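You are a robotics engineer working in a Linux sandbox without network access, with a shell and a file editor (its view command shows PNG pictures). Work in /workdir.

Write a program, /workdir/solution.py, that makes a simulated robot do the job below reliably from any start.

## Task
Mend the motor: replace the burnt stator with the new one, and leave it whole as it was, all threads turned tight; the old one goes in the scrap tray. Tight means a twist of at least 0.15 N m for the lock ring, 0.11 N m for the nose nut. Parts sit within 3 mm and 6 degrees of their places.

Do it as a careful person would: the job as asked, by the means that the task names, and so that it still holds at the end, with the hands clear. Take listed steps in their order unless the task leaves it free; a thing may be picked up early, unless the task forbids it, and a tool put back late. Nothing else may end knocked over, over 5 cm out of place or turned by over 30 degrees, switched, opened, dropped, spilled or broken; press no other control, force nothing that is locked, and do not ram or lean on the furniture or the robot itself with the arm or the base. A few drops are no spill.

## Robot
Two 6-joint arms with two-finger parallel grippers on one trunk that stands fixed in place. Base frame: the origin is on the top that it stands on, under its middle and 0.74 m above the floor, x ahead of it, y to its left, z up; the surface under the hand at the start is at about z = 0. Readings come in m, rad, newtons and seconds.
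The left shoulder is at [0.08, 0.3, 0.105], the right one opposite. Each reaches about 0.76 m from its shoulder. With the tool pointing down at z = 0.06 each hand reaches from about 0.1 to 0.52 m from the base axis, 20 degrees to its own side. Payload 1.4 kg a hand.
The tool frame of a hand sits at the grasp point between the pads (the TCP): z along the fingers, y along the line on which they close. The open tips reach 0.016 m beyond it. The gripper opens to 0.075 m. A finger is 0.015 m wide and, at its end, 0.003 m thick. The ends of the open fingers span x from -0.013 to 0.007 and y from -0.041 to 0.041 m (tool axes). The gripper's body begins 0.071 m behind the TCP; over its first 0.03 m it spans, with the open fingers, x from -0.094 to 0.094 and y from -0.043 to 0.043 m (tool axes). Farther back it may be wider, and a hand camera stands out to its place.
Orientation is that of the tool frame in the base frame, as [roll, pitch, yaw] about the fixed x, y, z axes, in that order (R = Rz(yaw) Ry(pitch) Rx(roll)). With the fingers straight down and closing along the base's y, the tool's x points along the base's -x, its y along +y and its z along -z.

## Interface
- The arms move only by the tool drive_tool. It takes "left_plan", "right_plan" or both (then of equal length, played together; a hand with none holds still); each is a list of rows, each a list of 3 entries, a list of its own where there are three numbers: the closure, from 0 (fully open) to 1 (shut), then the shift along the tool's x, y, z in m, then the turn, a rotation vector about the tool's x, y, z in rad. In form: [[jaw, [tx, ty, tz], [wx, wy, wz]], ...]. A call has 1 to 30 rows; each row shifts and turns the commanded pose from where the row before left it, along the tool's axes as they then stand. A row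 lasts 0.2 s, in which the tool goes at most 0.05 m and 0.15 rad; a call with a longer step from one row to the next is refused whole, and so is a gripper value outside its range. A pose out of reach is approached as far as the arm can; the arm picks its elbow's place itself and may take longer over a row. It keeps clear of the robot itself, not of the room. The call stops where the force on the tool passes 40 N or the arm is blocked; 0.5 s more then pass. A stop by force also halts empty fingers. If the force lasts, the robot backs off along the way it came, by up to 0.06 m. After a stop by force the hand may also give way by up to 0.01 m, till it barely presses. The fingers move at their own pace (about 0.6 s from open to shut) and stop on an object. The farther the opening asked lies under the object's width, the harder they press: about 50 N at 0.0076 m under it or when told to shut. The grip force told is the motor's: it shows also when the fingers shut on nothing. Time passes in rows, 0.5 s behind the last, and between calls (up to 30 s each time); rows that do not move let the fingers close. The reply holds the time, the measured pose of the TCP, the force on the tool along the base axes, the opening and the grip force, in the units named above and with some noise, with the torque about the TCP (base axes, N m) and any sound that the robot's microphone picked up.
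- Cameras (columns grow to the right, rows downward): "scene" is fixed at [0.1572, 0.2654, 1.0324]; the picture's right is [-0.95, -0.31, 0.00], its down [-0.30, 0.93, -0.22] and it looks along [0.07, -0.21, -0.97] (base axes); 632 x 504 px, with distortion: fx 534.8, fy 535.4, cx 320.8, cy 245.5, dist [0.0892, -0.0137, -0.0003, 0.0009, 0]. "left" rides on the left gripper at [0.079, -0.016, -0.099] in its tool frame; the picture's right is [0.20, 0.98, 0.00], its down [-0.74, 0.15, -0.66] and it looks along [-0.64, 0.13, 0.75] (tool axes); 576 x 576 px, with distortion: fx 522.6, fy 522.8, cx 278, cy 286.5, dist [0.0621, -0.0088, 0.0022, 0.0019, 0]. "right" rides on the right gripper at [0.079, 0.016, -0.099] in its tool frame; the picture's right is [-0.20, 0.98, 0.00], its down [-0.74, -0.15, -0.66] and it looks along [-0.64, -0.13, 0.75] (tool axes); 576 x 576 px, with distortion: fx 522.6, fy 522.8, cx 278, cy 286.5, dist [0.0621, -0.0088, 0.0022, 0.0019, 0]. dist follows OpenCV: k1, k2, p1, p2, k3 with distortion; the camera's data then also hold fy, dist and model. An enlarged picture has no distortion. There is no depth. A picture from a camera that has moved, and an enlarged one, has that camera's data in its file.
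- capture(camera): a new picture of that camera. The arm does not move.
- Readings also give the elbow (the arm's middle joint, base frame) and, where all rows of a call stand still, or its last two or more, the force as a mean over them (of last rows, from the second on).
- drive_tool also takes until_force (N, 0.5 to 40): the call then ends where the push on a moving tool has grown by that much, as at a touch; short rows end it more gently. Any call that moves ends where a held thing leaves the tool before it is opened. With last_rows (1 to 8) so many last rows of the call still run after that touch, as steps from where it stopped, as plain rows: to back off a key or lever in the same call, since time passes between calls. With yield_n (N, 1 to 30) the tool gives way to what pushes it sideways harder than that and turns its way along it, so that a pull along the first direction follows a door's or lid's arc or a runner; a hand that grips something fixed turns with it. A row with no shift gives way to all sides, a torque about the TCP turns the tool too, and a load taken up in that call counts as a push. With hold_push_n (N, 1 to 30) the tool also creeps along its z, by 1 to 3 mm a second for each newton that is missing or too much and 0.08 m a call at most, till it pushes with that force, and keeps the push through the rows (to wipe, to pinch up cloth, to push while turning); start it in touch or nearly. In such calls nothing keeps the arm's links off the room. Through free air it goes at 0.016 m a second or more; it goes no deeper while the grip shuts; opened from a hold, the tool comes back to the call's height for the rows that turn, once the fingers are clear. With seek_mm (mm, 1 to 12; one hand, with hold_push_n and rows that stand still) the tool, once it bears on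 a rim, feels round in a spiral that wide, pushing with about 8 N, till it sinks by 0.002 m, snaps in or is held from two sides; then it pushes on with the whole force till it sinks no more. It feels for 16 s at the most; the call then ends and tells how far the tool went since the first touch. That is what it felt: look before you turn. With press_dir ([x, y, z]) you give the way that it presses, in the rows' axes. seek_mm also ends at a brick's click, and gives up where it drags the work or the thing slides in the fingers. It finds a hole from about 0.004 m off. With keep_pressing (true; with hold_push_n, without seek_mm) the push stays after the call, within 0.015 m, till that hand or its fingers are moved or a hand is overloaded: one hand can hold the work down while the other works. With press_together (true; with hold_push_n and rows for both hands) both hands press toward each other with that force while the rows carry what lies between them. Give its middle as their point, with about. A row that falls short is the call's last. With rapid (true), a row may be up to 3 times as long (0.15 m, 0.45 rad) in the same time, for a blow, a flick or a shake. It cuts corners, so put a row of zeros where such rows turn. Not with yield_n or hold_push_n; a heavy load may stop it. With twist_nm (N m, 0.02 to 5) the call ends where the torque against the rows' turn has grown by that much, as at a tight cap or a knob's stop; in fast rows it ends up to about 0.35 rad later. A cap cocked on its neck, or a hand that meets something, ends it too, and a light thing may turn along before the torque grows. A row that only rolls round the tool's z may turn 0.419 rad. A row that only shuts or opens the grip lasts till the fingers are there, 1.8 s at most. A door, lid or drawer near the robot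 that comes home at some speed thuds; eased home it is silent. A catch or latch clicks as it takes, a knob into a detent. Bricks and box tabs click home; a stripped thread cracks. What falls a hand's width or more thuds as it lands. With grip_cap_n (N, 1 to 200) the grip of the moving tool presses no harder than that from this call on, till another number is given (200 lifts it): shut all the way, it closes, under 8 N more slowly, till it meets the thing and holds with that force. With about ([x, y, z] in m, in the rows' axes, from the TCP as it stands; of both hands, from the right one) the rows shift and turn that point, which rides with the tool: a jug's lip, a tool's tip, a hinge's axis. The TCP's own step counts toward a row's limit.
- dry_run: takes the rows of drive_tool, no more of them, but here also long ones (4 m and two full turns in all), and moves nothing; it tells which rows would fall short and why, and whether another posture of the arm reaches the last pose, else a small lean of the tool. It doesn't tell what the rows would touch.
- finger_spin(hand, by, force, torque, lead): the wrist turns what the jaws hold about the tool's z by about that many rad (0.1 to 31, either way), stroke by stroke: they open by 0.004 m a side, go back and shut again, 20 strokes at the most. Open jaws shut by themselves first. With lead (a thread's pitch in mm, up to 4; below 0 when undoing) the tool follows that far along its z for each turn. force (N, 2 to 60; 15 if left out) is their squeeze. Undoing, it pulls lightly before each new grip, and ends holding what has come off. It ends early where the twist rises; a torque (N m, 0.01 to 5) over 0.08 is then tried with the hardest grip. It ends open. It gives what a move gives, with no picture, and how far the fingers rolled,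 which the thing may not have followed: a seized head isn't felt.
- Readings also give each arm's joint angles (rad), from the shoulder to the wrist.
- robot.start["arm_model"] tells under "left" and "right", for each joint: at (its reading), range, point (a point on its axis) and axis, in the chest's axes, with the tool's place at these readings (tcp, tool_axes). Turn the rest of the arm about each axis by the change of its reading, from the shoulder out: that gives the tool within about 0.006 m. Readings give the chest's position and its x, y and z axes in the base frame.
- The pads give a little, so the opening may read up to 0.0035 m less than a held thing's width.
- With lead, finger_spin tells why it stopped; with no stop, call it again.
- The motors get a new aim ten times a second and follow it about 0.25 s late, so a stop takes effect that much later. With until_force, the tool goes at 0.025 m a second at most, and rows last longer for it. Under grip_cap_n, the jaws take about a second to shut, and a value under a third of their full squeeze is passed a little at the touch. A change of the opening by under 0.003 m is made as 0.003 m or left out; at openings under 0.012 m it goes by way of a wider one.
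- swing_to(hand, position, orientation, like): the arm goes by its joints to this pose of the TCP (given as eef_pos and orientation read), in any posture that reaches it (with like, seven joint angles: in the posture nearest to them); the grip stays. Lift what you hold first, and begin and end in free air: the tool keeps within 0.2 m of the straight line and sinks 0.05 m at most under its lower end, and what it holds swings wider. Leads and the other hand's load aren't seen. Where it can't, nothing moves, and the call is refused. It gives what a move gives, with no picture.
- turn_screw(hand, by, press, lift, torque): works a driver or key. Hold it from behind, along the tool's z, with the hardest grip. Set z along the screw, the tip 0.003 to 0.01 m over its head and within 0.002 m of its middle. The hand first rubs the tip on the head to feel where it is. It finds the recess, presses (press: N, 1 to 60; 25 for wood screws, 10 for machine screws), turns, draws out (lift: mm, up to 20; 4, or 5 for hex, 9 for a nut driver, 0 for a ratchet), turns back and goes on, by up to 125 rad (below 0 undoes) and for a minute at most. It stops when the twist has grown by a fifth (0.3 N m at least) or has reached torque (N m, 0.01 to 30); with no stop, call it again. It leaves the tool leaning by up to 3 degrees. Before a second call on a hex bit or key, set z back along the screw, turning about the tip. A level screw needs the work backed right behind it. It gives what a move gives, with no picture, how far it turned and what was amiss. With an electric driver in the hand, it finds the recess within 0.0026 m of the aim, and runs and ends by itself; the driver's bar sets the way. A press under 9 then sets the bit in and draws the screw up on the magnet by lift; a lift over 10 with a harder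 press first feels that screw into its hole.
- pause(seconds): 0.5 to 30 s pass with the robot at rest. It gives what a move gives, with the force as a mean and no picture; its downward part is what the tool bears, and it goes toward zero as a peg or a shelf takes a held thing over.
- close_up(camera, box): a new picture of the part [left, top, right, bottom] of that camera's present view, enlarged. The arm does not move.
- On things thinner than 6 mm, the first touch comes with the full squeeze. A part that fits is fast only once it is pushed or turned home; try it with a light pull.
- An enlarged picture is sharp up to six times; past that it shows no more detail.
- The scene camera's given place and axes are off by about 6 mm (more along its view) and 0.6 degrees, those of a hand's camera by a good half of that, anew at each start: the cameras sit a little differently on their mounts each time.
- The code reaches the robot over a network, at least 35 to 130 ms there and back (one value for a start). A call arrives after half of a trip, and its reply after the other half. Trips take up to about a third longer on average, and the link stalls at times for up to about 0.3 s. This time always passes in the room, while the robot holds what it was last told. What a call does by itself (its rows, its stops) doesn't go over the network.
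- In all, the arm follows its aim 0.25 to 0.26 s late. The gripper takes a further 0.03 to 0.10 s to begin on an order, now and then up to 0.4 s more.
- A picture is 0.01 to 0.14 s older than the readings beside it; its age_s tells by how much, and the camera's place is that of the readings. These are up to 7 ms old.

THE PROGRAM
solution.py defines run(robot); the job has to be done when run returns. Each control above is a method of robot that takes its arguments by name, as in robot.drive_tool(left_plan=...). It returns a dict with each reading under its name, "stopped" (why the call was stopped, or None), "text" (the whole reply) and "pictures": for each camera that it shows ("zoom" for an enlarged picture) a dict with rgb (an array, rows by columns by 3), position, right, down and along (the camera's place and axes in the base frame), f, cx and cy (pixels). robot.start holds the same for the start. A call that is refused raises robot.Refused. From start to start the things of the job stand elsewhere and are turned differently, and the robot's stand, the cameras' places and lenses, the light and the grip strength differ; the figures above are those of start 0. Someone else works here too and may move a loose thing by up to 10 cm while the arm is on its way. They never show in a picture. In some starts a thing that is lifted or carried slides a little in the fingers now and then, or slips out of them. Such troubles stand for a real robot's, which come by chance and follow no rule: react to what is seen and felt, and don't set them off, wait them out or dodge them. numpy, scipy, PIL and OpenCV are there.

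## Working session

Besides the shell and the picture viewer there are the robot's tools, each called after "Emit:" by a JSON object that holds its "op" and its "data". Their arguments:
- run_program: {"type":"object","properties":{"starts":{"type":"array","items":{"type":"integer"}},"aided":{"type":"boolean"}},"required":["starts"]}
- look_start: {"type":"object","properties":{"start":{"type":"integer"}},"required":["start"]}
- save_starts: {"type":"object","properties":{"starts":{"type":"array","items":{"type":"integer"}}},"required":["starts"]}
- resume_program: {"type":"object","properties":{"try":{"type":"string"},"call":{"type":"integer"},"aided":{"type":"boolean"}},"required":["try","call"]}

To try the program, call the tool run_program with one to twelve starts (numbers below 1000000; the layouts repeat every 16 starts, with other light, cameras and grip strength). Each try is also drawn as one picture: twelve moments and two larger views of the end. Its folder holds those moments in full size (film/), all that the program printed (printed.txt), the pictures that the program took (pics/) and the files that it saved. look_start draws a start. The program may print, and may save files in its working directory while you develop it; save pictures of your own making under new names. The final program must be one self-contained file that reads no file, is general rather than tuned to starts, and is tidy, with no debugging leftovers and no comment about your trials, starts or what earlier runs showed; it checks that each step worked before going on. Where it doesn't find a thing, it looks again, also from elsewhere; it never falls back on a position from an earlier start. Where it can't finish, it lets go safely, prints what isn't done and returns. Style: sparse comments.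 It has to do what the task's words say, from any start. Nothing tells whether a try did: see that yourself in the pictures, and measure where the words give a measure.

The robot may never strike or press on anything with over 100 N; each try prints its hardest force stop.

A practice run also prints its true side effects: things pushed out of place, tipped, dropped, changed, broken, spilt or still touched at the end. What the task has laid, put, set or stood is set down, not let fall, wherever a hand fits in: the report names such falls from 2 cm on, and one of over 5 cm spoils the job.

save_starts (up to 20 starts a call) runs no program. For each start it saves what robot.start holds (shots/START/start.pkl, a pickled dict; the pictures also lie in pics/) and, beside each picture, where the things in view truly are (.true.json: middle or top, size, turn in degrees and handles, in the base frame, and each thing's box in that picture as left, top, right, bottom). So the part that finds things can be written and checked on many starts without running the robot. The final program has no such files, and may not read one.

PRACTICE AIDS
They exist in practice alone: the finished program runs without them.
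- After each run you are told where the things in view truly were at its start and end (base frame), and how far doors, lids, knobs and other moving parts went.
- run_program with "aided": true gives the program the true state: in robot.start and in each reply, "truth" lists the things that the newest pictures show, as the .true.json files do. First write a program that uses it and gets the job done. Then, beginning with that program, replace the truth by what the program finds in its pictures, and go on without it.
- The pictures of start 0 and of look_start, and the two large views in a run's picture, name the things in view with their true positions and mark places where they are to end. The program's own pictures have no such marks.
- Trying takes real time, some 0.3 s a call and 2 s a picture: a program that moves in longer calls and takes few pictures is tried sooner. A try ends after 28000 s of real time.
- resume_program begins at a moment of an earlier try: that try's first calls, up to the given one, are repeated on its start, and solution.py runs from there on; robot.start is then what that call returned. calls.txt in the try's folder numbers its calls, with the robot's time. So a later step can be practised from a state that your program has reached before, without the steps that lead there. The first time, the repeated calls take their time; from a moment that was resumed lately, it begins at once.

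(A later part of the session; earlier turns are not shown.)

```bash
cd /workdir && cat src/25_parts.py
```

```text
# ---------------------------------------------------------------- the loose parts

class Kind:
    """A part that is round about its z axis. Its section is given in mm, from the foot of the bore outward."""
    turns = 0
    two_way = False

    def __init__(self, name, colour, section, circles, seat, mouth=88, tips=1.2):
        self.name, self.colour = name, colour
        self.section, self.circles = np.array(section, float) * MM, np.array(circles, float) * MM
        self.radius, self.height = self.section.max(0)
        # Heights of its foot when it is home and when its bore meets the shaft, and of the fingertips over its foot.
        self.seat, self.mouth, self.tips = seat * MM, mouth * MM, tips * MM
        self.patch = Patch(colour, 0.6 * self.height, (0, 0), self.radius, 0.4 * self.height, 0.15)
        self.solid = np.zeros((400, 400), np.uint8)
        cv2.fillPoly(self.solid, [np.round(self.section * 1e4).astype(np.int32) + 1], 1)
        self.solid = cv2.erode(self.solid, np.ones((3, 3), np.uint8))

    def contour(self, eye):
        """Points and tangents of the edges that show from eye, all in the part's frame."""
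        points, tangents = [], []
        for r, z in self.circles:
            angles = np.linspace(0, 2 * np.pi, int(np.clip(r / MM * 4, 24, 60)), endpoint=False)
            out = np.c_[heading(angles).T, 0 * angles]
            points.append(out * r + UP * z)
            tangents.append(np.cross(UP, out))
        for a, b in zip(self.section, self.section[1:]):
            (dr, dz), count = b - a, int(norm(b - a) / (1.5 * MM))
            cosine = (dz * a[0] + dr * (eye[2] - a[1])) / (dz * norm(eye[:2]) + 1e-12)
            if dz > 0 and count and abs(cosine) < 1:
                r, z = (a + (b - a) * ((np.arange(count) + 0.5) / count)[:, None]).T
                for side in (-1, 1):
                    out = np.r_[heading(bearing(eye) + side * np.arccos(cosine)), 0]
                    points.append(out * r[:, None] + UP * z[:, None])
                    tangents.append(np.tile((out * dr + UP * dz) / norm(b - a), (count, 1)))
        points, tangents = np.vstack(points), np.vstack(tangents)
        sight = (eye - points) / norm(eye - points, 1)[:, None]
        way = points + sight * np.geomspace(0.5 * MM, 0.06, 40)[:, None, None]
        r, z = (np.clip(v * 1e4 + 1.5, 0, 399).astype(int) for v in (norm(way[..., :2], 2), way[..., 2]))
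        shows = ~self.solid[z, r].any(0)
        return points[shows], tangents[shows]


def middle(kind, pose):
    return apply(pose, UP * kind.height / 2)


def lowest(kind, pose):
    rise = min(abs(pose[2, 2]), 1.0)
    return pose[2, 3] + (kind.section @ [-np.sqrt(1 - rise ** 2), pose[2, 2]]).min()


def covered(view, kind, pose):
    """The pixels that a part at this pose takes up."""
    out = np.c_[heading(np.arange(0, 6.2, 0.3)).T, np.zeros(21)]
    corners = view.project(apply(pose, np.vstack([out * r + UP * z for r, z in kind.section])))
    return cv2.fillConvexPoly(np.zeros(view.hidden.shape, np.uint8), cv2.convexHull(corners.astype(np.int32)), 1) > 0


def colour_share(view, kind, pose):
    inside = covered(view, kind, pose) & ~view.hidden
    return kind.colour(view.rgb[inside]).sum() / (inside.sum() + 1)


def collar(name, colour, bore, radius, height, chamfer=0.8, **fit):
    half = np.array([(bore, chamfer), (bore + chamfer, 0), (radius - 0.3, 0), (radius, 0.3)])
    section = np.vstack([half, half[::-1] * [1, -1] + [0, height]])
    kind = Kind(name, colour, section, section, **fit)
    kind.two_way = True
    return kind


def stator(name, colour):
    section = [(7.25, 0.8), (8.05, 0), (10.5, 0), (20.8, 1.8), (20.8, 12), (10.5, 13.4), (10.5, 14), (8.05, 14), (7.25, 13.2)]
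    kind = Kind(name, colour, section, section, seat=22, mouth=46, tips=1.5)
    kind.two_way = True
    return kind


DOME = [(11.5, 13.5), (11, 16.5), (9.8, 19), (8, 21.4), (5.8, 23.3), (3, 24.6), (0, 25)]
CAN = [(4.2, 31.5), (23, 31.5), (23, 0), (27, 0), (27, 32), (27, 35.8), (5.05, 36.3), (4.25, 35.5)]
NUT = Kind('nose nut', is_grey, [(0, 12), (4, 12), (4, 0), (11.5, 0)] + DOME, [(4, 0), (11.5, 0), DOME[0]], seat=78, tips=2)
WASHER = collar('propeller washer', is_blue, 4.25, 12.5, 8, seat=70)
PROPELLER = collar('propeller', is_grey, 4.25, 12, 10, seat=60)
BELL = Kind('rotor bell', is_dark, CAN, CAN, seat=23, mouth=56.5, tips=10)
SPACER = collar('brass spacer', is_brass, 4.25, 8, 8, seat=46)
RING = collar('lock ring', is_red, 7.75, 14, 8, chamfer=1, seat=36, mouth=46, tips=1.5)
OLD, NEW = stator('burnt stator', is_dark), stator('new stator', is_copper)
BASE = collar('base', is_dark, 7, 25.5, 22, seat=0)
PROPELLER.patch = Patch(is_grey, 5 * MM, (0.11, 0), 9 * MM, 5 * MM)
NUT.turns, NUT.twist = 6, 0.11
RING.turns, RING.twist = 3, 0.15
PITCH = 1.25 * MM
SHAFT_TIP = 88 * MM
TRAY = Patch(is_red, 18 * MM, (0.056, 0.036), 8 * MM, 4 * MM, 0.5)

FINGER = np.array([[(6.5, 3.5, 16.5), (7, 5, 0), (8, 30, -62)], [(-4.5, 3.5, 16.5), (-18, 5, 0), (-75, 30, -62)]]) * MM


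def hand_mask(view, seat, width):
    """The pixels of a hand camera's picture that the gripper covers."""
    mask = np.zeros(view.size[::-1], np.uint8)
    pieces = [np.array([(x, y, z) for x in (-0.07, 0.012) for y in (-0.05, 0.05) for z in (-0.062, -0.08)])]
    for corners in (FINGER[:, :2].reshape(-1, 3), FINGER[:, 1:].reshape(-1, 3)):
        piece = np.vstack([corners, corners * [1, 0, 1] - Y * 0.3 * MM]) + Y * width / 2
        pieces += [piece, piece * [1, -1, 1]]
    for piece in pieces:
        cv2.fillConvexPoly(mask, cv2.convexHull(view.project(piece, seat).astype(np.int32)), 1)
    return mask > 0


def hand_points(width):
    """Points on the outside of the gripper, in the tool frame."""
    finger = np.vstack([np.linspace(a, b, 8) for edge in FINGER for a, b in zip(edge, edge[1:])]) + Y * width / 2
    body = np.mgrid[-94:94:13j, -45:45:7j, -71:-70].reshape(3, -1).T
    rail = np.mgrid[-94:115:14j, -80:80:11j, -101:-162:-60].reshape(3, -1).T
    return np.vstack([finger, finger * [1, -1, 1], body * MM, rail * MM])


def lattice(u, v, reach, step=MM):
    """Shifts in the plane of u and v."""
    grid = np.mgrid[-reach:reach + step / 2:step, -reach:reach + step / 2:step].reshape(2, -1).T
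    return grid[norm(grid, 1) <= reach * 1.1] @ np.array([u, v])


class Edges:
    """Colour edges of a view, for matching the parts' contours."""
    BINS, FAINT = 12, 0.035

    def __init__(self, view):
        self.view = view
        self.tone = cv2.GaussianBlur(np.log(view.rgb + 25), (0, 0), 0.7)
        gx, gy = (cv2.Sobel(self.tone, cv2.CV_32F, *order) / 8 for order in ((1, 0), (0, 1)))
        xx, yy, xy = (gx * gx).sum(2), (gy * gy).sum(2), (gx * gy).sum(2)
        strength = np.clip(np.sqrt(xx + yy) / self.FAINT - 0.3, 0, 1) * ~view.hidden
        angle = np.arctan2(2 * xy, xx - yy) / 2
        maps = (strength * (abs(wrap(angle - i * np.pi / self.BINS, np.pi)) < 0.27) for i in range(self.BINS))
        self.maps = np.array([cv2.blur(cv2.dilate(np.float32(m), np.ones((3, 3))), (3, 3)) for m in maps])

    def contour(self, kind, pose):
        points, tangents = kind.contour(apply(inverse(pose), self.view.pose[:3, 3]))
        world, tangents = apply(pose, points), tangents @ pose[:3, :3].T
        at, across = normals_in_picture(self.view, world, tangents, tangents)
        return points, at, across

    def search(self, kind, pose, shifts):
        """The score and the pose of the best shift."""
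        view = self.view
        points, _, across = (v[::2] for v in self.contour(kind, pose))
        pixels = view.project(apply(pose, points) + shifts[:, None])
        x, y = np.clip(np.round(pixels), 0, view.size - 1).astype(int).transpose(2, 0, 1)
        shows = view.inside(pixels) & ~view.hidden[y, x]
        bins = np.round(bearing(across.T) / np.pi * self.BINS).astype(int) % self.BINS
        scores = (self.maps[bins, y, x] * shows).sum(1) / np.maximum(shows.sum(1), 0.7 * len(points))
        return scores.max(), shifted(pose, shifts[scores.argmax()])

    def refine(self, kind, pose, spread, axes):
        """Fit the contour to the edges; spread bounds shift and turn along the axes. Gives match and pose."""
        view, d = self.view, np.zeros(6)

        def placed(d):
            return nudged(pose, np.r_[axes @ (d * spread)[:3], axes @ (d * spread)[3:]])

        for reach in (4, 3, 2, 1.5, 1.5):
            points, at, across = self.contour(kind, placed(d))
            steps = np.arange(-int(2 * reach) - 2, int(2 * reach) + 2.1) / 2
            line = at[:, None] + across[:, None] * steps[:, None]
            shows = view.sample(line[:, [0, len(steps) // 2, -1]], view.hidden).sum(1) == 0
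            points, at, across, line = points[shows], at[shows], across[shows], line[shows]
            if len(points) < 20:
                return 0.0, pose
            tone = view.sample(line, self.tone)
            slope = norm(tone[:, 2:] - tone[:, :-2], 2)
            left, peak, right = slope[:, :-2], slope[:, 1:-1], slope[:, 2:]
            worth = np.minimum(peak / self.FAINT, 3) * (peak >= left) * (peak > right)
            pick = np.arange(len(points)), (worth * np.exp(-(steps[2:-2] / reach) ** 2)).argmax(1)
            bend = np.minimum(left + right - 2 * peak, -1e-9)[pick]
            found = at + across * (steps[2:-2][pick[1]] + np.clip((left - right)[pick] / bend / 4, -0.5, 0.5))[:, None]
            sure = np.clip(worth[pick] - 0.3, 0, 1)

            def misses(d):
                return ((view.project(apply(placed(d), points)) - found) * across).sum(1)

            for _ in range(2):
                miss, J = misses(d), jacobian(misses, d, 1e-3)
                weight = sure / (1 + (miss / (0.4 * reach)) ** 2) / 1.5 ** 2
                d = d - np.linalg.solve((J.T * weight) @ J + np.eye(6), (J.T * weight) @ miss + d)
        close = abs(misses(d)) < 1
        return (sure * close).sum() / max(len(points), 0.6 * len(shows)), placed(d)

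    def fit(self, kind, poses, shifts, spread, axes=np.eye(3)):
        """The match and the pose of the part, near one of the poses."""
        rough = sorted((self.search(kind, pose, shifts) for pose in poses), key=first, reverse=True)
        return max((self.refine(kind, pose, np.array(spread), axes) for _, pose in rough[:3]), key=first)

    def sharpen(self, kind, pose, spread, axes=np.eye(3)):
        """The match and the pose of a part whose place in this enlarged picture is nearly known."""
        ray = (middle(kind, pose) - self.view.pose[:3, 3]) / norm(middle(kind, pose) - self.view.pose[:3, 3])
        shifts = lattice(*self.view.pose[:3, :2].T, 0.8 * MM, 0.2 * MM) + ray * np.arange(-5, 6)[:, None, None] * MM
        return self.fit(kind, [pose], shifts.reshape(-1, 3), spread, axes)

    def lying(self, kind, spot):
        """The match and the pose of a part that rests near spot: upright, aslant or on its side."""
        shifts = lattice(X, Y, 25 * MM if kind is PROPELLER else 10 * MM)
        match, pose = self.fit(kind, [shifted(spot, UP * z) for z in (-3 * MM, 0, 3 * MM)], shifts, [3 * MM] * 3 + [0.01] * 3)
        if match > 0.5 or kind is PROPELLER:
            return match, pose
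        rounds = [turn(UP * yaw) for yaw in np.arange(0, 360, 20) * DEG]
        others = [frame(spot[:3, 3] + UP * z, R @ turn(Y * tilt)) @ frame(UP * -kind.height / 2)
                  for tilt, z in ((0.3, kind.height / 2 + 0.3 * kind.radius), (np.pi / 2, kind.radius)) for R in rounds]
        other = self.fit(kind, others, shifts, [3 * MM] * 3 + [0.08, 0.08, 0.15])
        return other if other[0] > 1.2 * match else (match, pose)
```

```bash
cd /workdir && cat src/30_hand.py
```

```text
# ---------------------------------------------------------------- the left hand

OPEN = 75 * MM
TIP = 16 * MM
CRUISE = 0.135


def tool_pose(reply):
    return frame(reply['left_eef_pos'], Rotation.from_euler('xyz', reply['left_orientation']).as_matrix())


def grip_pose(xy, z, yaw, lean):
    """Tool pose with the fingertips' lowest corner at height z and the upright through xy between the pads."""
    x = MM + 7 * MM * np.clip(lean, -0.45, 0.45)
    corner = 6 * MM if lean > 0 else -4 * MM
    T = hand_down((0, 0), 0, yaw, lean)
    return shifted(T, np.r_[xy, z + (corner - x) * np.sin(lean)] - apply(T, [x, 0, TIP]))


def backed(T, rise):
    """T drawn back along the fingers until it is higher by rise."""
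    return shifted(T, T[:3, 2] * rise / T[2, 2])


class Hand:
    """Drives the left hand in true coordinates.

    A Kalman filter learns from the pictures how the true pose differs from the readings: joint offsets, sag,
    the camera's seat, and a local rest that fades as the hand travels. It holds the motor's place too.
    """
    OFFSET, SAG, SEAT, MOTOR = slice(0, 6), slice(6, 9), slice(9, 15), slice(15, 18)
    LOCAL, SHIFT = slice(18, 24), slice(24, 27)
    SPREAD = np.r_[[0.035] * 5, 0.05, [0.03] * 3, [3 * MM] * 3, [0.006] * 3, 0.03, 0.03, 0.1,
                   [0.8 * MM] * 3, [0.002] * 3, [6 * MM] * 3]
    PLAY = 0.002
    LAG = np.array([2 * MM] * 3 + [0.012] * 3)

    def __init__(self, robot):
        self.robot = robot
        self.chain = Chain(robot.start)
        self.state = np.zeros(len(self.SPREAD))
        # Joint offsets mostly turn the tool: in the middle of the workspace their shift is trimmed away.
        middle, points, axes = self.chain.forward(self.chain.solve(hand_down((0.3, 0.2), 0.08, -0.4)))
        mix = np.eye(len(self.SPREAD))
        mix[self.SHIFT, self.OFFSET] = -np.cross(axes, middle[:3, 3] - points).T
        self.cov = mix @ np.diag(self.SPREAD ** 2) @ mix.T
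        self.gain = None
        self.read = self.aim = tool_pose(robot.start)
        self.swivel = robot.start['left_joint angles'][0]
        self.mount = inverse(self.read) @ View(robot.start['pictures']['left']).given
        self.jaw = 0.0
        self.held = self.hold = None
        self.take(robot.start)

    def take(self, reply):
        before, self.read = self.read, tool_pose(reply)
        self.q = np.array(reply['left_joint angles'])[Chain.JOINTS]
        self.swivel = np.clip(self.swivel, self.q[0] - self.PLAY, self.q[0] + self.PLAY)
        self.width, self.twist = reply['left_grip_width'], reply['left_torque'][2]
        moved = gap(self.read, before)
        keep = np.ones(len(self.state))
        keep[self.LOCAL] = np.exp(-(norm(moved[:3]) + 0.1 * norm(moved[3:])) / 0.15)
        self.state *= keep
        self.cov = self.cov * np.outer(keep, keep) + np.diag((1 - keep ** 2) * self.SPREAD ** 2)
        return reply

    def corrected(self, read, q, state, play=0.0):
        ideal, points, _ = self.chain.forward(q)
        dq = state[self.OFFSET].copy()
        dq[0] += play
        dq[1:4] += state[self.SAG] * (norm(points[4, :2] - points[1:4, :2], 1) - [0.3, 0.25, 0.04])
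        bent = self.chain.forward(q + dq)[0] @ inverse(ideal) @ read
        return nudged(shifted(bent, state[self.SHIFT]), state[self.LOCAL])

    @property
    def pose(self):
        return self.corrected(self.read, self.q, self.state, self.swivel - self.q[0])

    @property
    def motor(self):
        x, y, yaw = self.state[self.MOTOR]
        return flat((x, y), yaw)

    def seat(self, state):
        """The camera's pose in the tool frame."""
        return nudged(self.mount, state[self.SEAT])

    def as_read(self, T):
        """The reading at which the tool truly stands at T."""
        read = T
        for _ in range(2):
            q = self.chain.solve(read)
            if q is None:
                break
            read = read @ inverse(self.corrected(read, q, self.state)) @ T
        return read

    def margin(self, T):
        return self.chain.margin(self.as_read(T))

    def azimuth(self, xy):
        return bearing(xy[:2] - self.chain.base)

    # -- seeing

    def camera(self, view, state):
        return self.corrected(view.given @ inverse(self.mount), view.q, state, view.play) @ self.seat(state)

    def look(self, box=None):
        reply = self.robot.close_up(camera='left', box=box) if box else self.robot.capture(camera='left')
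        view = View(reply['pictures']['zoom' if box else 'left'], self.gain)
        self.gain = view.gain
        view.q, view.play = self.q, self.swivel - self.q[0]
        view.pose = self.camera(view, self.state)
        view.hidden = hand_mask(view, self.seat(self.state), self.width)
        return view

    def zoom(self, view, kind, pose):
        """An enlarged picture of a part that shows in this view."""
        centre = middle(kind, pose)
        half = np.clip((np.hypot(kind.radius, kind.height / 2) + 3 * MM) * view.f[0] / norm(centre - view.pose[:3, 3]), 60, 250)
        at = np.clip(view.project(centre), half, view.size - half)
        return self.look(np.r_[at - half, at + half].astype(int).tolist())

    def learn_seat(self, view):
        """Update the filter from where the fingertips show."""
        marks = tip_marks(self.width)
        tips = [find_tip(view, at) for at in view.project(marks, self.mount)]
        if any(tip is None for tip in tips):
            return False

        def misses(state):
            return (view.project(marks, self.seat(state)) - tips).ravel()

        state = self.state
        for _ in range(3):
            H = jacobian(misses, state)
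            gain = self.cov @ H.T @ np.linalg.inv(H @ self.cov @ H.T + 0.4 ** 2 * np.eye(4))
            state = self.state - gain @ (misses(state) + H @ (self.state - state))
        if abs(misses(state)).max() > 1.5 or norm(state[self.SEAT][:3]) > 14 * MM:
            return False
        self.state, self.cov = state, self.cov - gain @ H @ self.cov
        return True

    def learn_plate(self, view, rough=False):
        """Update the filter from the motor's plate in this picture."""
        def over_plate(state):
            x, y, yaw = state[self.MOTOR]
            return inverse(flat((x, y), yaw)) @ self.camera(view, state)

        camera = over_plate(self.state)
        H = jacobian(lambda state: gap(over_plate(state), camera), self.state)
        prior = H @ self.cov @ H.T + np.diag([0.15 * MM] * 3 + [0.0005] * 3) ** 2
        if rough:
            x, y, yaw = self.state[self.MOTOR]
            found = PLATE_PATCH.find([view], (x, y), 0.06, yaw + np.arange(-0.2, 0.21, 0.025))
            fit = found and fit_plate(view, camera, prior, gap(inverse(found[0]) @ view.pose, camera), (24, 12, 6, 4))
        else:
            fit = fit_plate(view, camera, prior, np.zeros(6), (12, 6, 4))
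        if not fit:
            return False
        gain = self.cov @ H.T @ np.linalg.inv(prior)
        seen, state = nudged(camera, fit[0]), self.state + gain @ fit[0]
        self.state = state + gain @ (gap(seen, over_plate(state)) - (fit[0] - H @ gain @ fit[0]))
        self.cov = self.cov - gain @ (prior - fit[1]) @ gain.T
        view.pose = self.camera(view, self.state)
        return True

    # -- moving

    def rows(self, poses):
        steps = (inverse(a) @ b for a, b in zip(poses, poses[1:]))
        return [[self.jaw, step[:3, 3].round(7).tolist(), rotvec(step[:3, :3]).round(7).tolist()] for step in steps]

    def drive(self, aims, step=0.035, swing=0.148, rest=0, **options):
        """Take the commanded pose through the aims, given as readings. True if the twist asked for ended it."""
        poses = [self.aim]
        for aim in aims:
            start, d = poses[-1], gap(aim, poses[-1])
            count = int(np.ceil(max(norm(d[:3]) / step, norm(d[3:]) / swing, 1e-3)))
            poses += [nudged(start, d * (i + 1) / count) for i in range(count)]
        poses += poses[-1:] * rest
        for index in range(0, len(poses) - 1, 30):
            part = poses[index:index + 31]
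            reply = self.take(self.robot.drive_tool(left_plan=self.rows(part), **options))
            stop, short = reply['stopped'], any('out of reach' in key for key in reply)
            self.aim = self.read if stop or short else part[-1]
            if self.held and not self.grips(self.held):
                self.held = None
                raise Mishap('the part slipped out of the fingers')
            if stop and 'twist_nm' in options and 'torque' in stop:
                return True
            if stop or norm(gap(self.aim, part[-1])[:3]) > 8 * MM:
                raise Mishap(stop or 'out of reach')
        return False

    def eased(self, T):
        """The reading for T, tipped outward if the wrist cannot bend that far."""
        read = self.as_read(T)
        across = np.cross(np.r_[heading(self.azimuth(T[:3, 3])), 0], UP)
        tipped = (nudged(read, np.r_[0, 0, 0, across * angle]) for angle in np.arange(0, 0.7, 0.04))
        return next((pose for pose in tipped if self.chain.margin(pose) > 0.04), read)

    def move(self, *targets, **options):
        """Go through free air along true poses."""
        self.drive([self.eased(T) for T in targets], **options)
        self.aim = nudged(self.read, np.clip(gap(self.aim, self.read), -self.LAG, self.LAG))

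    def shift(self, d, **options):
        """Shift the commanded pose, and tell how far the tool has risen."""
        before = self.pose[2, 3]
        self.drive([shifted(self.aim, d)], **options)
        return self.pose[2, 3] - before

    def come_down(self, target, heights):
        """Descend on a true pose in stages; each takes out the error that the joints' friction has left."""
        for height in heights:
            error = gap(shifted(target, UP * height), self.pose)
            self.drive([nudged(self.aim, error * [1, 1, 1, 0.7, 0.7, 0.7])], step=0.008)

    def stance(self, T):
        """Position, roll against the arm's bearing, and the two tilts of a pose."""
        tilt = np.cross(-UP, T[:3, 2])
        tilt *= np.arcsin(norm(tilt)) / max(norm(tilt), 1e-9)
        yaw = hand_yaw(turn(-tilt) @ T[:3, :3])
        return np.r_[T[:3, 3], wrap(yaw - self.azimuth(T[:3, 3])), (turn(UP * -yaw) @ tilt)[:2]]

    def route(self, goal):
        """Poses that lead up, across and down to goal. The hand turns only well away from the robot's own posts."""
        base = self.chain.base

        def outward(s, least, az):
            return np.r_[base + max(norm(s[:2] - base), least) * heading(az), s[2:]]

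        ends = [self.stance(T) for T in (self.pose, goal)]
        high = [np.r_[s[:2], max(s[2], CRUISE), s[3:]] for s in ends]
        free = [outward(s, 0.19, max(self.azimuth(s), -1.1 if norm(s[:2] - base) < 0.34 else -2)) for s in high]
        close = norm((ends[1] - ends[0])[:2]) < 0.025 and norm((ends[1] - ends[0])[3:]) < 0.1
        keys = ends if close else [ends[0], high[0], free[0], free[1], high[1], ends[1]]
        poses = []
        for a, b in zip(keys, keys[1:]):
            count = int(np.ceil(max(norm((b - a)[:3]) / 0.033, norm((b - a)[3:]) / 0.135) - 0.03))
            for s in np.linspace(a, b, count + 1)[1:]:
                s = outward(s, 0.19, self.azimuth(s)) if a is free[0] else s
                poses.append(frame(s[:3], turn(UP * (s[3] + self.azimuth(s))) @ turn([s[4], s[5], 0]) @ DOWN))
        return poses[:-1] + [goal]

    def travel(self, goal):
        self.move(*self.route(goal))

    def can_reach(self, goal):
        """Whether the arm can get to goal, with some room to correct it there."""
        route = self.route(goal)
        route = route[::-(len(route) // 24 + 1)][::-1] + [shifted(goal, d * 4 * MM) for d in (X, Y, -X, -Y)]
        reply = self.robot.dry_run(left_plan=self.rows([self.aim] + [self.eased(T) for T in route]))
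        return not any('fall short' in key for key in reply)

    # -- gripping

    def grips(self, kind):
        return -3.5 * MM < self.width - 2 * kind.radius < 1.5 * MM

    def open(self, width):
        self.held, self.jaw = None, float(np.clip(1 - width / OPEN, 0, 1))
        self.drive([self.aim])

    def shut(self, kind, pose, force):
        """Close on a part that stands at pose."""
        self.jaw = 1.0
        self.drive([shifted(self.aim, UP * (self.read - self.aim)[2, 3])], grip_cap_n=force)
        if not self.grips(kind):
            raise Mishap('the fingers missed the ' + kind.name)
        self.held, self.hold = kind, inverse(self.pose) @ pose
        self.hold[1, 3] = 0

    @property
    def lean(self):
        """The lean at which the held part stands upright."""
        return np.arctan2(-self.hold[0, 2], -self.hold[2, 2])

    @property
    def foot(self):
        return (self.pose @ self.hold)[2, 3]

    def carry_pose(self, xy, z, yaw):
        """Tool pose at which the held part stands upright with its foot at xy and z."""
        T = hand_down((0, 0), 0, yaw, self.lean)
        return shifted(T, np.r_[xy, z] - apply(T, self.hold[:3, 3]))
```

```bash
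cd /workdir && sed -n 1,330p src/40_job.py
```

```text
# ---------------------------------------------------------------- what stands on the table

LEANS = np.arange(-6, 9) * 0.075
ROLLS = np.arange(-10, 11) * 0.195
FIRM, HARD = 35, 200
TRAY_FLOOR = 4 * MM


def is_upright(pose):
    return pose[2, 2] > np.cos(0.1)


def opening(kind):
    return min(OPEN, 2 * kind.radius + 20 * MM)


class Bench:
    """What is known of the things on the table."""
    MAP = cells(0.32) + [0.22, 0.32, 0]

    def __init__(self, hand):
        self.hand = hand
        self.stack = {kind: kind.seat for kind in (NUT, WASHER, PROPELLER, BELL, SPACER, RING, OLD)}
        self.places = {}
        self.tray = self.leaflet = None
        self.blades = 0.0
        self.bare = np.zeros(self.MAP.shape[:2], bool)

    @property
    def axis(self):
        return self.hand.motor[:2, 3]

    def things(self, but):
        stacked = {kind: flat(self.axis, self.blades, z) for kind, z in {BASE: 0, **self.stack}.items()}
        return [(kind, pose) for kind, pose in {**self.places, **stacked}.items() if kind is not but]

    def solids(self, but=None):
        """Upright prisms: pose, half sides, corner radius and height."""
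        motor = self.hand.motor
        solids = [(motor, PLATE[:2], 0, PLATE[2]), (motor, 0, 4 * MM, SHAFT_TIP)]
        for kind, pose in self.things(but):
            centre = middle(kind, pose)
            outline = ((0.113, 0), 14 * MM) if kind is PROPELLER else (0, kind.radius)
            solids.append((flat(centre, bearing(pose[:2, 0])), *outline, 2 * centre[2] - lowest(kind, pose)))
        return solids

    def in_tray(self, points):
        """How far the points lie inside the tray's rim."""
        return -beyond(apply(inverse(self.tray), points), TRAY.half, TRAY.radius)

    def off_leaflet(self, points):
        """How far the points lie before or beside the leaflet's sloping face."""
        if self.leaflet is None:
            return np.ones(1)
        x, y, z = apply(inverse(self.leaflet), points).T
        return np.maximum(abs(x) - 0.215, 0.342 * z - 0.94 * (y + LEAFLET.half[1]))

    def clearance(self, points, but=None, floor=-1.0):
        """The least distance from the points to anything that rises above floor."""
        z = points[:, 2]
        gaps = [np.maximum(beyond(apply(inverse(pose), points), half, radius), z - top)
                for pose, half, radius, top in self.solids(but) if top > floor + 4 * MM]
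        if self.tray is not None:
            gaps.append(np.maximum(abs(self.in_tray(points) - 3 * MM) - 4 * MM, z - 25 * MM))
        return min(np.min(gaps, initial=1.0), self.off_leaflet(points).min())

    def rests(self, kind, spot, eye):
        """Where a part that shows at this spot of the table may rest: on the mat, in the tray or on the motor."""
        seen, solids = spot[:3, 3] + UP * kind.patch.level, self.solids(kind)
        for floor in sorted({0.0, TRAY_FLOOR} | {top for *_, top in solids if top < SHAFT_TIP}):
            point = seen + (eye - seen) * floor / (eye - seen)[2]
            under = [top for pose, half, radius, top in solids if beyond(apply(inverse(pose), point), half, radius) < 0]
            in_tray = self.tray is not None and self.in_tray(point) > 0
            if max(under + [TRAY_FLOOR * in_tray]) == floor:
                yield frame([*point[:2], floor], spot[:3, :3])

    def sight(self, kind, view, near, reach):
        """The pose of a loose part, or of the tray, within reach of a place in this view; None if it is not there."""
        if kind is TRAY:
            return next(iter(TRAY.find([view], near, reach, HALF_TURN)), None)
        for other, pose in self.things(kind):
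            view.hidden |= covered(view, other, pose)
        edges = Edges(view)
        for spot in kind.patch.find([view], near, reach, HALF_TURN if kind is PROPELLER else (0.0,), count=3):
            match, pose = max((edges.lying(kind, rest) for rest in self.rests(kind, spot, view.pose[:3, 3])),
                              key=first, default=(0, None))
            if match > 0.33 and colour_share(view, kind, pose) > 0.15:
                return self.along_blades([view], pose) if kind is PROPELLER else pose
        return None

    @staticmethod
    def along_blades(views, pose, swing=6):
        """The propeller's pose with its x axis turned onto the blades."""
        yaws = bearing(pose[:2, 0]) + np.arange(-swing, swing + 0.1) * DEG
        found = PROPELLER.patch.find(views, pose[:2, 3], CELL / 4, yaws, pose[2, 3])
        return found[0] if found else pose

    def level_on_shaft(self, kind, view):
        """The height of the part's foot if this view shows it on the shaft, else None."""
        rises = UP * np.arange(-2 * MM, SHAFT_TIP + MM - kind.seat, MM / 3)[:, None]
        match, pose = Edges(view).fit(kind, [flat(self.axis, 0, kind.seat)], rises, [0.2 * MM, 0.2 * MM, MM] + [0.005] * 3)
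        return pose[2, 3] if match > 0.25 and colour_share(view, kind, pose) > 0.15 else None

    def free_spots(self, kind, rolls, now):
        """Places and hand yaws for laying a part on bare mat, those near the motor and the present roll first."""
        room = ndimage.distance_transform_edt(np.pad(self.bare, 1))[1:-1, 1:-1] * CELL
        outline = np.linspace(-0.115, 0.115, 17) if kind is PROPELLER else np.zeros(1)
        spots = [(self.hand.chain.base + r * heading(az), az + roll, abs(roll - now))
                 for r in np.arange(0.2, 0.38, 0.02) for az in np.arange(-0.9, 1.3, 0.07) for roll in rolls]
        for xy, yaw, _ in sorted(spots, key=lambda spot: norm(spot[0] - self.axis) + 0.04 * spot[2]):
            points = np.r_[xy, 0] + np.r_[heading(yaw), 0] * outline[:, None]
            index = np.clip(np.round((points - self.MAP[0, 0])[:, :2] / CELL), 0, len(room) - 1).astype(int)
            if room[tuple(index.T)].min() > kind.radius + 30 * MM and self.clearance(points, kind) > kind.radius + 35 * MM:
                yield xy, yaw


# ---------------------------------------------------------------- the job

NEAR_SWEEP = [(0.19, az, 0.19, 0, 0.2) for az in (0.8, 0.4, 0, -0.4, -0.8, -1.15)]
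FAR_SWEEP = [(0.25, az, 0.24, 0, 0.5) for az in (-1.1, -0.7, -0.3, 0.1, 0.5, 0.9)]
INNER_SWEEP = [(0.19, az, 0.15, roll, 0) for az, roll in ((0.4, 1.5), (0.4, -1.5), (-0.4, -1.5), (-1.1, -1.5))]


class Job:
    def __init__(self, robot):
        self.robot, self.hand = robot, Hand(robot)
        self.bench = Bench(self.hand)
        self.scene_shift = np.zeros(3)
        self.yaws = {}
        self.todo = [('take off', kind) for kind in self.bench.stack]
        self.todo += [('put on', kind) for kind in (NEW, RING, SPACER, BELL, PROPELLER, WASHER, NUT)]

    def mend(self):
        while self.todo:
            verb, kind = self.todo[0]
            self.persist(self.take_off if verb == 'take off' else self.put_on, kind)
            self.todo.pop(0)

    def persist(self, step, kind):
        for attempt in range(9):
            try:
                if attempt:
                    self.recover(kind)
                return step(kind)
            except Mishap as mishap:
                reason = str(mishap)
        raise Trouble(reason)

    def recover(self, kind):
        """Find out where the part is after a mishap."""
        hand, bench = self.hand, self.bench
        if hand.held and kind not in bench.stack:
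            return
        here = hand.pose[:2, 3]
        hand.open(opening(kind))
        if kind in bench.stack or norm(here - bench.axis) < 0.05:
            if self.inspect(kind):
                return
        self.search(kind, bench.places[kind][:2, 3] if kind in bench.places else here)

    def retire(self):
        """Put down what is held and take the hand clear."""
        hand = self.hand
        kind = hand.held
        try:
            if kind and kind not in self.bench.stack:
                self.park(kind)
        except (Mishap, Trouble):
            pass
        hand.open(OPEN)
        hand.travel(hand_down(hand.chain.base + [0.26, 0], 0.15, 0))

    # -- looking round

    def scene(self):
        view = View(self.robot.capture(camera='scene')['pictures']['scene'])
        view.pose = shifted(view.given, self.scene_shift)
        return view

    def sweep(self, lookouts):
        hand = self.hand
        for r, az, z, roll, lean in lookouts:
            pose = self.choose([hand_down(hand.chain.base + r * heading(az), z, az + roll, lean)], OPEN, spare=0.0)
            if pose is not None:
                hand.travel(pose)
                yield hand.look()

    def watch(self, xy, rolls):
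        """A view from above a place, or None if the arm cannot get there."""
        hand, az = self.hand, self.hand.azimuth(xy)
        poses = (backed(grip_pose(xy - short * heading(az + roll), 0, az + roll, lean), z)
                 for z, short in ((0.124, 0.025), (0.09, 0.01)) for roll in rolls for lean in (0, 0.15, 0.3, 0.45, -0.2))
        pose = self.choose(poses, hand.width, spare=0.04)
        if pose is None:
            return None
        hand.travel(pose)
        return hand.look()

    def survey(self):
        hand, bench = self.hand, self.bench
        scene, views, seated, found = self.scene(), [], False, False
        for lookouts in (NEAR_SWEEP, FAR_SWEEP, INNER_SWEEP):
            for view in self.sweep(lookouts):
                views.append(view)
                seated = seated or hand.learn_seat(view)
            found = found or self.find_motor(views) or self.find_motor([scene])
            if seated and found:
                break
        else:
            raise Trouble('the fingertips or the motor cannot be made out')
        close = [view for view in (self.watch(bench.axis, [roll]) for roll in (-0.9, 0.9, 0.0)) if view and hand.learn_plate(view, True)]
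        for view in views + close:
            view.pose = hand.camera(view, hand.state)
        yaw = hand.state[hand.MOTOR][2]
        for plate in PLATE_PATCH.find([scene], bench.axis, 0.03, [yaw]):
            self.scene_shift = hand.motor[:3, 3] - plate[:3, 3]
            scene.pose = shifted(scene.given, self.scene_shift)
        views += close + [scene]
        bench.blades = bearing(bench.along_blades(views[:-1], flat(bench.axis, yaw, PROPELLER.seat), 90)[:2, 0])
        bench.bare = cv2.blur(laid_flat(views, is_mat, bench.MAP)[0], (3, 3)) > 0.25
        bench.leaflet = next(iter(LEAFLET.find(views, (0.48, 0), 0.25, np.arange(-200, -40, 4) * DEG)), None)
        bench.tray = next(iter(TRAY.find(views, (0.25, 0.05), 0.3, HALF_TURN)), None)
        spots = self.spots(NEW, views)
        self.search(NEW, spots[0] if spots else None)

    def find_motor(self, views):
        hand = self.hand
        for plate in PLATE_PATCH.find(views, hand.chain.base + 0.33 * heading(-0.4), 0.25, HALF_TURN, count=2):
            hand.state[hand.MOTOR] = *plate[:2, 3], bearing(plate[:2, 0])
            if any(view and hand.learn_plate(view, True) for view in (self.watch(plate[:2, 3], [roll]) for roll in (0, 0.9))):
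                return True
        return False

    def spots(self, kind, views):
        """Places within the arm's reach where the views show the colour and size of a thing."""
        patch, base = TRAY if kind is TRAY else kind.patch, self.hand.chain.base
        yaws = HALF_TURN[::3] if kind in (TRAY, PROPELLER) else (0.0,)
        found = (pose[:3, 3] for pose in patch.find(views, base + [0.15, -0.1], 0.45, yaws, count=6))
        return [at[:2] for at in found if 0.09 < norm(at[:2] - base) < 0.55 and self.bench.off_leaflet(at) > 0][:3]

    def guesses(self, kind, near):
        if near is not None:
            yield near
        yield from self.spots(kind, [self.scene()])
        for view in self.sweep(NEAR_SWEEP + FAR_SWEEP + INNER_SWEEP):
            yield from self.spots(kind, [view])
        yield from self.spots(kind, [self.scene()])

    def search(self, kind, near):
        """Look for a loose part or the tray until it is seen from above."""
        bench = self.bench
        bench.places.pop(kind, None)
        for rolls in ((0, 0.8, -0.8, 1.5, -1.5), (1.5, 0.8, -0.8), (-1.5, -0.8, 0.8)):
            tried = []
            for guess in self.guesses(kind, near):
                if all(norm(guess - xy) > 15 * MM for xy in tried):
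                    tried.append(guess)
                    view = self.watch(guess, rolls)
                    pose = view and bench.sight(kind, view, guess, 0.12)
                    if pose is not None and kind is TRAY:
                        bench.tray = pose
                        return
                    if pose is not None:
                        bench.places[kind] = pose
                        return
        raise Trouble('the %s cannot be found' % ('scrap tray' if kind is TRAY else kind.name))

    def choose(self, poses, width, but=None, floor=-1.0, spare=0.1):
        """The first of the tool poses that is clear of everything and within reach; tight fits come last."""
        hand, points, tight = self.hand, hand_points(width), []
        for pose in poses:
            at = apply(pose, points)
            room = min(self.bench.clearance(at, but, floor), at[points[:, 2] < -0.06, 2].min())
            if 2 * MM < room <= 12 * MM:
                tight.append((-room, pose))
            elif room > 12 * MM and hand.margin(pose) > spare and hand.can_reach(pose):
                return pose
        tight = (pose for _, pose in sorted(tight, key=first))
        return next((pose for pose in tight if hand.margin(pose) > spare and hand.can_reach(pose)), None)

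    # -- on the table

    def fetch(self, kind):
        """Pick a part up so that it can go on the shaft; one that lies badly is first stood on a better spot."""
        for _ in range(4):
            leans = {lean: cost for cost, _, lean in reversed(self.shaft_grips(kind))}
            if is_upright(self.bench.places[kind]) and self.pick(kind, leans):
                return
            self.pick_anyhow(kind)
            self.park(kind)
        raise Trouble('the %s cannot be stood upright' % kind.name)

    def pick_anyhow(self, kind):
        if not self.pick(kind, {lean: abs(lean) for lean in np.arange(-8, 9) * 0.075}):
            raise Trouble('the %s lies out of reach' % kind.name)

    def pick(self, kind, leans):
        """Take a loose part with one of the leans, which come with their costs. False if no grip is possible."""
        hand, bench = self.hand, self.bench
        pose = bench.places[kind]
        az = hand.azimuth(pose[:2, 3])
        on_side = abs(pose[2, 2]) < 0.6

        def aim(pose, yaw, lean):
            if on_side or kind is PROPELLER:
                yaw += wrap(bearing(pose[:2, 2 if on_side else 0]) - yaw, np.pi)
            return grip_pose(middle(kind, pose)[:2], lowest(kind, pose) + (0.7 * MM if on_side else kind.tips - 0.7 * MM), yaw, lean)

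        def hold(pose, tool):
            hold = inverse(tool) @ pose
            flip = frame(UP * kind.height, DOWN)
            return hold @ flip if kind.two_way and hold[2, 2] > 0 else hold

        options = []
        for yaw in az + (np.array([-np.pi / 2, np.pi / 2]) if on_side or kind is PROPELLER else ROLLS):
            for lean, cost in leans.items():
                tool = aim(pose, yaw, lean)
                cost = hold(pose, tool)[2, 2] if on_side else cost + 0.1 * abs(wrap(hand_yaw(tool) - self.yaws.get(kind, az)))
                options.append((cost, tool))
        if hand.width < opening(kind) - 3 * MM or hand.width > opening(kind) + 3 * MM:
            hand.open(opening(kind))
        tool = self.choose((tool for _, tool in sorted(options, key=first)), opening(kind), kind, lowest(kind, pose))
        if tool is None:
            return False
        yaw, lean = hand_yaw(tool), -hand.stance(tool)[5]
        for rise, go in ((0.045, hand.travel), (0.012, hand.move)):
            go(backed(tool, rise))
            view = hand.look()
```

```bash
cd /workdir && sed -n 331,640p src/40_job.py
```

```text
            seen = bench.sight(kind, view, middle(kind, pose)[:2], 0.02)
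            if seen is None or abs(abs(seen[2, 2]) - abs(pose[2, 2])) > 0.4:
                raise Mishap('the %s is not where it was' % kind.name)
            if rise < 0.02:
                match, sharp = Edges(hand.zoom(view, kind, seen)).sharpen(kind, seen, [2 * MM] * 3 + [0.01] * 3)
                seen = sharp if match > 0.3 else seen
            pose = bench.places[kind] = seen
            tool = aim(pose, yaw, lean)
        hand.come_down(tool, (5 * MM, 0))
        hand.shut(kind, hand.pose @ hold(pose, hand.pose), FIRM)
        del bench.places[kind]
        hand.shift(UP * 12 * MM, step=0.01)
        return True

    def rest_pose(self, xy, floor, yaw, lean):
        """Tool pose at which the held part, or else a fingertip, just touches the floor at xy."""
        hand = self.hand
        tool = hand_down((0, 0), 0, yaw, lean)
        low = min(lowest(hand.held, tool @ hand.hold), apply(tool, FINGER[:, 0])[:, 2].min() + 0.5 * MM)
        return shifted(tool, np.r_[xy - middle(hand.held, tool @ hand.hold)[:2], floor - low])

    def park(self, kind):
        """Stand the held part on bare mat. If it cannot be righted yet, lay it so that the next grip can."""
        hand = self.hand
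        lean, roll = hand.lean, hand.stance(hand.pose)[3]
        if abs(lean) > 1.25:
            lean -= np.sign(lean) * np.pi / 2
        rolls = (-1.5, 1.5) if abs(hand.lean) > 0.65 else ROLLS[::2]
        spots = self.bench.free_spots(kind, rolls, roll)
        tool = self.choose((self.rest_pose(xy, 0, yaw, np.clip(lean, -0.65, 0.65)) for xy, yaw in spots), opening(kind))
        if tool is None:
            raise Trouble('there is no room for the ' + kind.name)
        self.set_down(kind, tool, opening(kind))

    def scrap(self, kind):
        hand, bench = self.hand, self.bench
        self.search(TRAY, None if bench.tray is None else bench.tray[:2, 3])
        xy, width = bench.tray[:2, 3], 2 * kind.radius + 12 * MM
        options = sorted((abs(tip) + 0.1 * abs(roll), roll, tip) for roll in ROLLS for tip in (0, 0.15, 0.3, -0.15, -0.3))
        lean = wrap(hand.lean, np.pi / 2)
        tool = self.choose((self.rest_pose(xy, TRAY_FLOOR, hand.azimuth(xy) + roll, lean + tip) for _, roll, tip in options), width)
        if tool is None:
            raise Trouble('the scrap tray is out of reach')
        hand.travel(backed(tool, 0.05))
        tray = bench.sight(TRAY, hand.look(), xy, 0.03)
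        if tray is None or norm(tray[:2, 3] - xy) > 12 * MM:
            raise Mishap('the scrap tray is not where it was')
        self.set_down(kind, tool, width)
        if bench.in_tray(middle(kind, bench.places[kind])) < 15 * MM:
            raise Mishap('the %s is not in the tray' % kind.name)

    def set_down(self, kind, tool, width):
        """Lower the held part until it bears, let go and see that it stands there."""
        hand, bench = self.hand, self.bench
        hand.travel(shifted(tool, UP * 12 * MM))
        for step in np.array([14, 4, 4, 4]) * MM:
            if hand.shift(UP * -step, step=0.005) > 2 * MM - step:
                break
        pose = hand.pose @ hand.hold
        if hand.pose[2, 3] - tool[2, 3] > 10 * MM:
            bench.bare[norm(bench.MAP - pose[:3, 3], 2) < 0.05] = False
            raise Mishap('something lies in the way')
        hand.drive([hand.read])
        hand.open(width)
        bench.places[kind], self.yaws[kind] = pose, hand_yaw(tool)
        hand.move(backed(hand.pose, 0.03))
        seen = bench.sight(kind, hand.look(), middle(kind, pose)[:2], 0.02)
        if seen is None:
            raise Mishap('the %s did not stay where it was put' % kind.name)
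        bench.places[kind] = seen

    # -- on the shaft

    def within_reach(self, kind, z, rolls, lean):
        axis = self.bench.axis
        return all(self.hand.margin(grip_pose(axis, z + kind.tips, self.hand.azimuth(axis) + roll, lean)) > 0.06 for roll in rolls)

    def stroke(self, kind, lean):
        """How far the hand can turn a threaded part to either side."""
        z = kind.seat + kind.turns * PITCH + 5 * MM
        return next((half for half in np.arange(1.95, 0.5, -0.15) if self.within_reach(kind, z, np.array([1, -1, 0, 0.5]) * half, lean)), 0)

    def shaft_grips(self, kind, leans=LEANS):
        """Cost, roll and lean of the grips with which a part can go up and down the shaft, the cheapest first."""
        blades = wrap(self.bench.blades - self.hand.azimuth(self.bench.axis), np.pi)
        rolls = (blades, blades - np.sign(blades) * np.pi) if kind is PROPELLER else (0, 1.5, -1.5)
        grips = []
        for lean in leans:
            roll = next((roll for roll in rolls if self.within_reach(kind, SHAFT_TIP + 12 * MM, [roll], lean)), None)
            half = self.stroke(kind, lean) if kind.turns and roll is not None else 2
            if roll is not None and half:
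                grips.append((abs(lean) + 0.05 * abs(roll) + 2 - half, roll, lean))
        return sorted(grips)

    def inspect(self, kind, grip=None):
        """Look at the part on the shaft from just above, with open fingers. False if it is not there."""
        hand, bench = self.hand, self.bench
        if grip is None:
            grips = self.shaft_grips(kind)
            if not grips:
                raise Trouble('the motor is out of reach')
            grip = grips[0][1:]
        if abs(hand.width - opening(kind)) > 3 * MM:
            hand.open(opening(kind))
        for rise in (8 * MM, 20 * MM):
            hand.travel(grip_pose(bench.axis, kind.seat + kind.height + rise, hand.azimuth(bench.axis) + grip[0], grip[1]))
            view = hand.look()
            hand.learn_plate(view)
            level = bench.level_on_shaft(kind, view)
            if level is not None:
                bench.places.pop(kind, None)
                bench.stack[kind] = kind.seat if level < kind.seat + 2 * MM else level
                return True
        bench.stack.pop(kind, None)
        return False

    def grasp(self, kind, force, roll=None):
        """Close on a part on the shaft, from just above it or after a stroke."""
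        hand, bench = self.hand, self.bench
        az, z = hand.azimuth(bench.axis), bench.stack[kind]
        now, lean = wrap(hand_yaw(hand.pose) - az), LEANS[abs(LEANS + hand.stance(hand.pose)[5]).argmin()]
        if roll is None:
            roll = now
        else:
            rolls = np.linspace(now, roll, int(abs(roll - now) / 0.27) + 2)
            hand.move(*(grip_pose(bench.axis, z + kind.tips + 4 * MM, az + a, lean) for a in rolls), swing=0.3, rest=1, rapid=True)
            hand.learn_plate(hand.look())
        hand.come_down(grip_pose(bench.axis, z + kind.tips, az + roll, lean), (3 * MM, 0) if roll == now else (0,))
        hand.shut(kind, flat(bench.axis, az + roll, z), force)

    def twirl(self, roll, bias, **options):
        """Turn the held part along its thread to this roll, bearing up or down by bias. True if it came tight."""
        hand, axis = self.hand, self.bench.axis
        az, foot = hand.azimuth(axis), hand.foot
        now = wrap(hand_yaw(hand.pose) - az)
        rolls = np.linspace(now, roll, int(abs(roll - now) / 0.14) + 2)[1:]
        poses = (hand.carry_pose(axis, foot + bias + (a - now) / (2 * np.pi) * PITCH, az + a) for a in rolls)
        tight = hand.drive([hand.as_read(pose) for pose in poses], **options)
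        kind = hand.held
        level = self.bench.stack[kind] + (wrap(hand_yaw(hand.pose) - az) - now) / (2 * np.pi) * PITCH
        self.bench.stack[kind] = np.clip(level, kind.seat, kind.seat + kind.turns * PITCH)
        return tight

    def comes_away(self, foot):
        """Pull lightly at the held part: whether it rises clear of the height that its thread would keep it at."""
        hand = self.hand
        hand.shift(UP * (foot + 12 * MM - hand.foot - (hand.aim - hand.read)[2, 3]), step=0.006)
        if hand.foot > foot + 4 * MM:
            return True
        hand.drive([hand.read])
        return False

    def take_off(self, kind):
        hand, bench = self.hand, self.bench
        if kind in bench.stack:
            if not self.inspect(kind):
                raise Mishap('the %s is not on the shaft' % kind.name)
            if kind.turns:
                self.unscrew(kind)
            else:
                self.grasp(kind, FIRM)
            del bench.stack[kind]
            yaw = hand_yaw(hand.pose)
            hand.move(*(hand.carry_pose(bench.axis, z, yaw) for z in np.linspace(hand.foot, SHAFT_TIP + 12 * MM, 4)[1:]), step=0.015)
        elif not hand.held:
            if kind is OLD and bench.tray is not None and bench.in_tray(middle(kind, bench.places[kind])) > 15 * MM:
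                return
            self.pick_anyhow(kind)
        if kind is OLD:
            self.scrap(kind)
        else:
            self.park(kind)

    def unscrew(self, kind):
        hand = self.hand
        half = self.stroke(kind, -hand.stance(hand.pose)[5])
        for _ in range(int(kind.turns * np.pi / half) + 5):
            self.grasp(kind, HARD, -half)
            foot = hand.foot + half / np.pi * PITCH
            self.twirl(half, 2 * MM)
            if self.comes_away(foot):
                return
            hand.open(opening(kind))
        raise Trouble('the %s does not come off' % kind.name)

    def put_on(self, kind):
        hand, bench = self.hand, self.bench
        start = kind.seat + kind.turns * PITCH
        if kind not in bench.stack:
            if not hand.held:
                self.fetch(kind)
            self.offer(kind)
        elif bench.stack[kind] > start + 2 * MM:
            self.grasp(kind, FIRM)
            self.press(start)
        if kind.turns:
            self.screw_on(kind)
        elif hand.held:
            hand.drive([hand.read])
        grip = wrap(hand_yaw(hand.pose) - hand.azimuth(bench.axis)), -hand.stance(hand.pose)[5]
        hand.open(opening(kind))
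        if not self.inspect(kind, grip) or bench.stack[kind] != kind.seat:
            raise Mishap('the %s is not home' % kind.name)

    def measure(self):
        """See where the shaft is and how the part sits in the fingers."""
        hand, kind = self.hand, self.hand.held
        view = hand.look()
        hand.learn_plate(view)
        tool, edges = hand.pose, Edges(view)
        pose, centre = tool @ hand.hold, frame(UP * kind.height / 2)
        shifts, spread = lattice(tool[:3, 0], tool[:3, 2], 7 * MM, 0.7 * MM), [2 * MM, MM, 2 * MM, 0.01, 0.03, 0.01]
        pivoted = [nudged(pose @ centre, np.r_[0, 0, 0, tool[:3, 1] * a]) @ inverse(centre) for a in np.arange(-1.5, 1.6, 0.12)]
        same, other = (edges.fit(kind, poses, shifts, spread, tool[:3, :3]) for poses in ([pose], pivoted))
        pose = other[1] if other[0] > 1.25 * same[0] else same[1]
        match, pose = Edges(hand.zoom(view, kind, pose)).sharpen(kind, pose, spread, tool[:3, :3])
        if match > 0.3:
            hand.hold = inverse(tool) @ pose

    def offer(self, kind):
        """Slide the held part down the shaft, to its seat or to the start of its thread."""
        hand, bench = self.hand, self.bench
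        grips = self.shaft_grips(kind, [hand.lean]) if abs(hand.lean) < 0.7 else []
        if not grips:
            self.park(kind)
            raise Mishap('the %s needs another grip' % kind.name)
        roll = grips[0][1]
        if kind.turns:
            rolls = np.arange(self.stroke(kind, hand.lean), 0, -0.15)
            roll = next((a for a in rolls if self.within_reach(kind, SHAFT_TIP + 10 * MM, [a], hand.lean)), roll)
        yaw = hand.azimuth(bench.axis) + roll
        if kind is PROPELLER:
            yaw -= wrap(bearing((hand.pose @ hand.hold)[:2, 0]) - hand_yaw(hand.pose), np.pi)
        lean = hand.lean
        hand.travel(hand.carry_pose(bench.axis, SHAFT_TIP + 10 * MM, yaw))
        self.measure()
        if abs(hand.lean - lean) > 0.1:
            raise Mishap('the %s has turned in the fingers' % kind.name)
        if kind.mouth < SHAFT_TIP:
            hand.come_down(hand.carry_pose(bench.axis, SHAFT_TIP, yaw), [3 * MM])
            hand.move(hand.carry_pose(bench.axis, kind.mouth + 10 * MM, yaw), step=0.012)
            self.measure()
        hand.come_down(hand.carry_pose(bench.axis, kind.mouth, yaw), (6 * MM, 3.5 * MM, 1.5 * MM))
        start = kind.seat + kind.turns * PITCH
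        self.press(start)
        self.measure()
        if hand.foot > start + 3 * MM or norm((hand.pose @ hand.hold)[:2, 3] - bench.axis) > 3 * MM:
            raise Mishap('the %s is not on the shaft' % kind.name)
        bench.stack[kind] = start

    def press(self, z):
        """Ease the held part down the shaft to height z; where it catches, feel round for the way in."""
        hand, radii = self.hand, [2.5 * MM, 4 * MM, 5.5 * MM]
        while hand.foot > z + MM:
            before = hand.foot
            step = np.clip(before - z + 5 * MM, 8 * MM, 11 * MM)
            hand.shift(UP * ((hand.read - hand.aim)[2, 3] - step), step=0.006)
            if hand.foot > max(before - 3 * MM, z + MM):
                if not radii:
                    raise Mishap('the %s does not go down the shaft' % hand.held.name)
                circle = np.c_[heading(np.linspace(0, 2 * np.pi, 11)).T, np.zeros(11)] * radii.pop(0)
                hand.drive([shifted(hand.aim, d) for d in circle] + [hand.aim], step=0.003)
                if hand.foot < z + 2.5 * MM:
                    return

    def screw_on(self, kind):
        hand, bench = self.hand, self.bench
        half, fresh = self.stroke(kind, -hand.stance(hand.pose)[5]), hand.held
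        if not half:
            raise Mishap('the hand cannot turn here')
        for _ in range(int(kind.turns * np.pi / half) + 5):
            if not hand.held:
                self.grasp(kind, FIRM, half)
            tight = self.twirl(-half, -4 * MM if fresh else -2 * MM, twist_nm=kind.twist + 0.04)
            if fresh and self.comes_away(hand.foot):
                del bench.stack[kind]
                raise Mishap('the thread of the %s did not catch' % kind.name)
            fresh = False
            hand.drive([hand.read])
            hand.open(opening(kind))
            if tight and self.tighten(kind):
                return
        raise Trouble('the %s does not come tight' % kind.name)

    def tighten(self, kind):
        """Wind the part up against its seat to about twice the twist asked for. False if it turns freely."""
        hand, axis = self.hand, self.bench.axis
        self.grasp(kind, HARD, 0.4)
        yaw, foot = hand_yaw(hand.pose), hand.foot
        for angle in np.arange(0.025, 0.6, 0.025):
            hand.drive([hand.as_read(hand.carry_pose(axis, foot, yaw - angle))], rest=2)
            if hand.twist > 2 * kind.twist + 0.02:
                return True
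        hand.open(opening(kind))
        return False


def run(robot):
    job = Job(robot)
    try:
        job.survey()
        job.mend()
    except (Mishap, Trouble, robot.Refused) as trouble:
        print('Stopped: %s. Not done: %s.' % (trouble, ', '.join('%s the %s' % (verb, kind.name) for verb, kind in job.todo)))
    try:
        job.retire()
    except (Mishap, robot.Refused) as trouble:
        print('The hand is not drawn back: %s.' % trouble)
```

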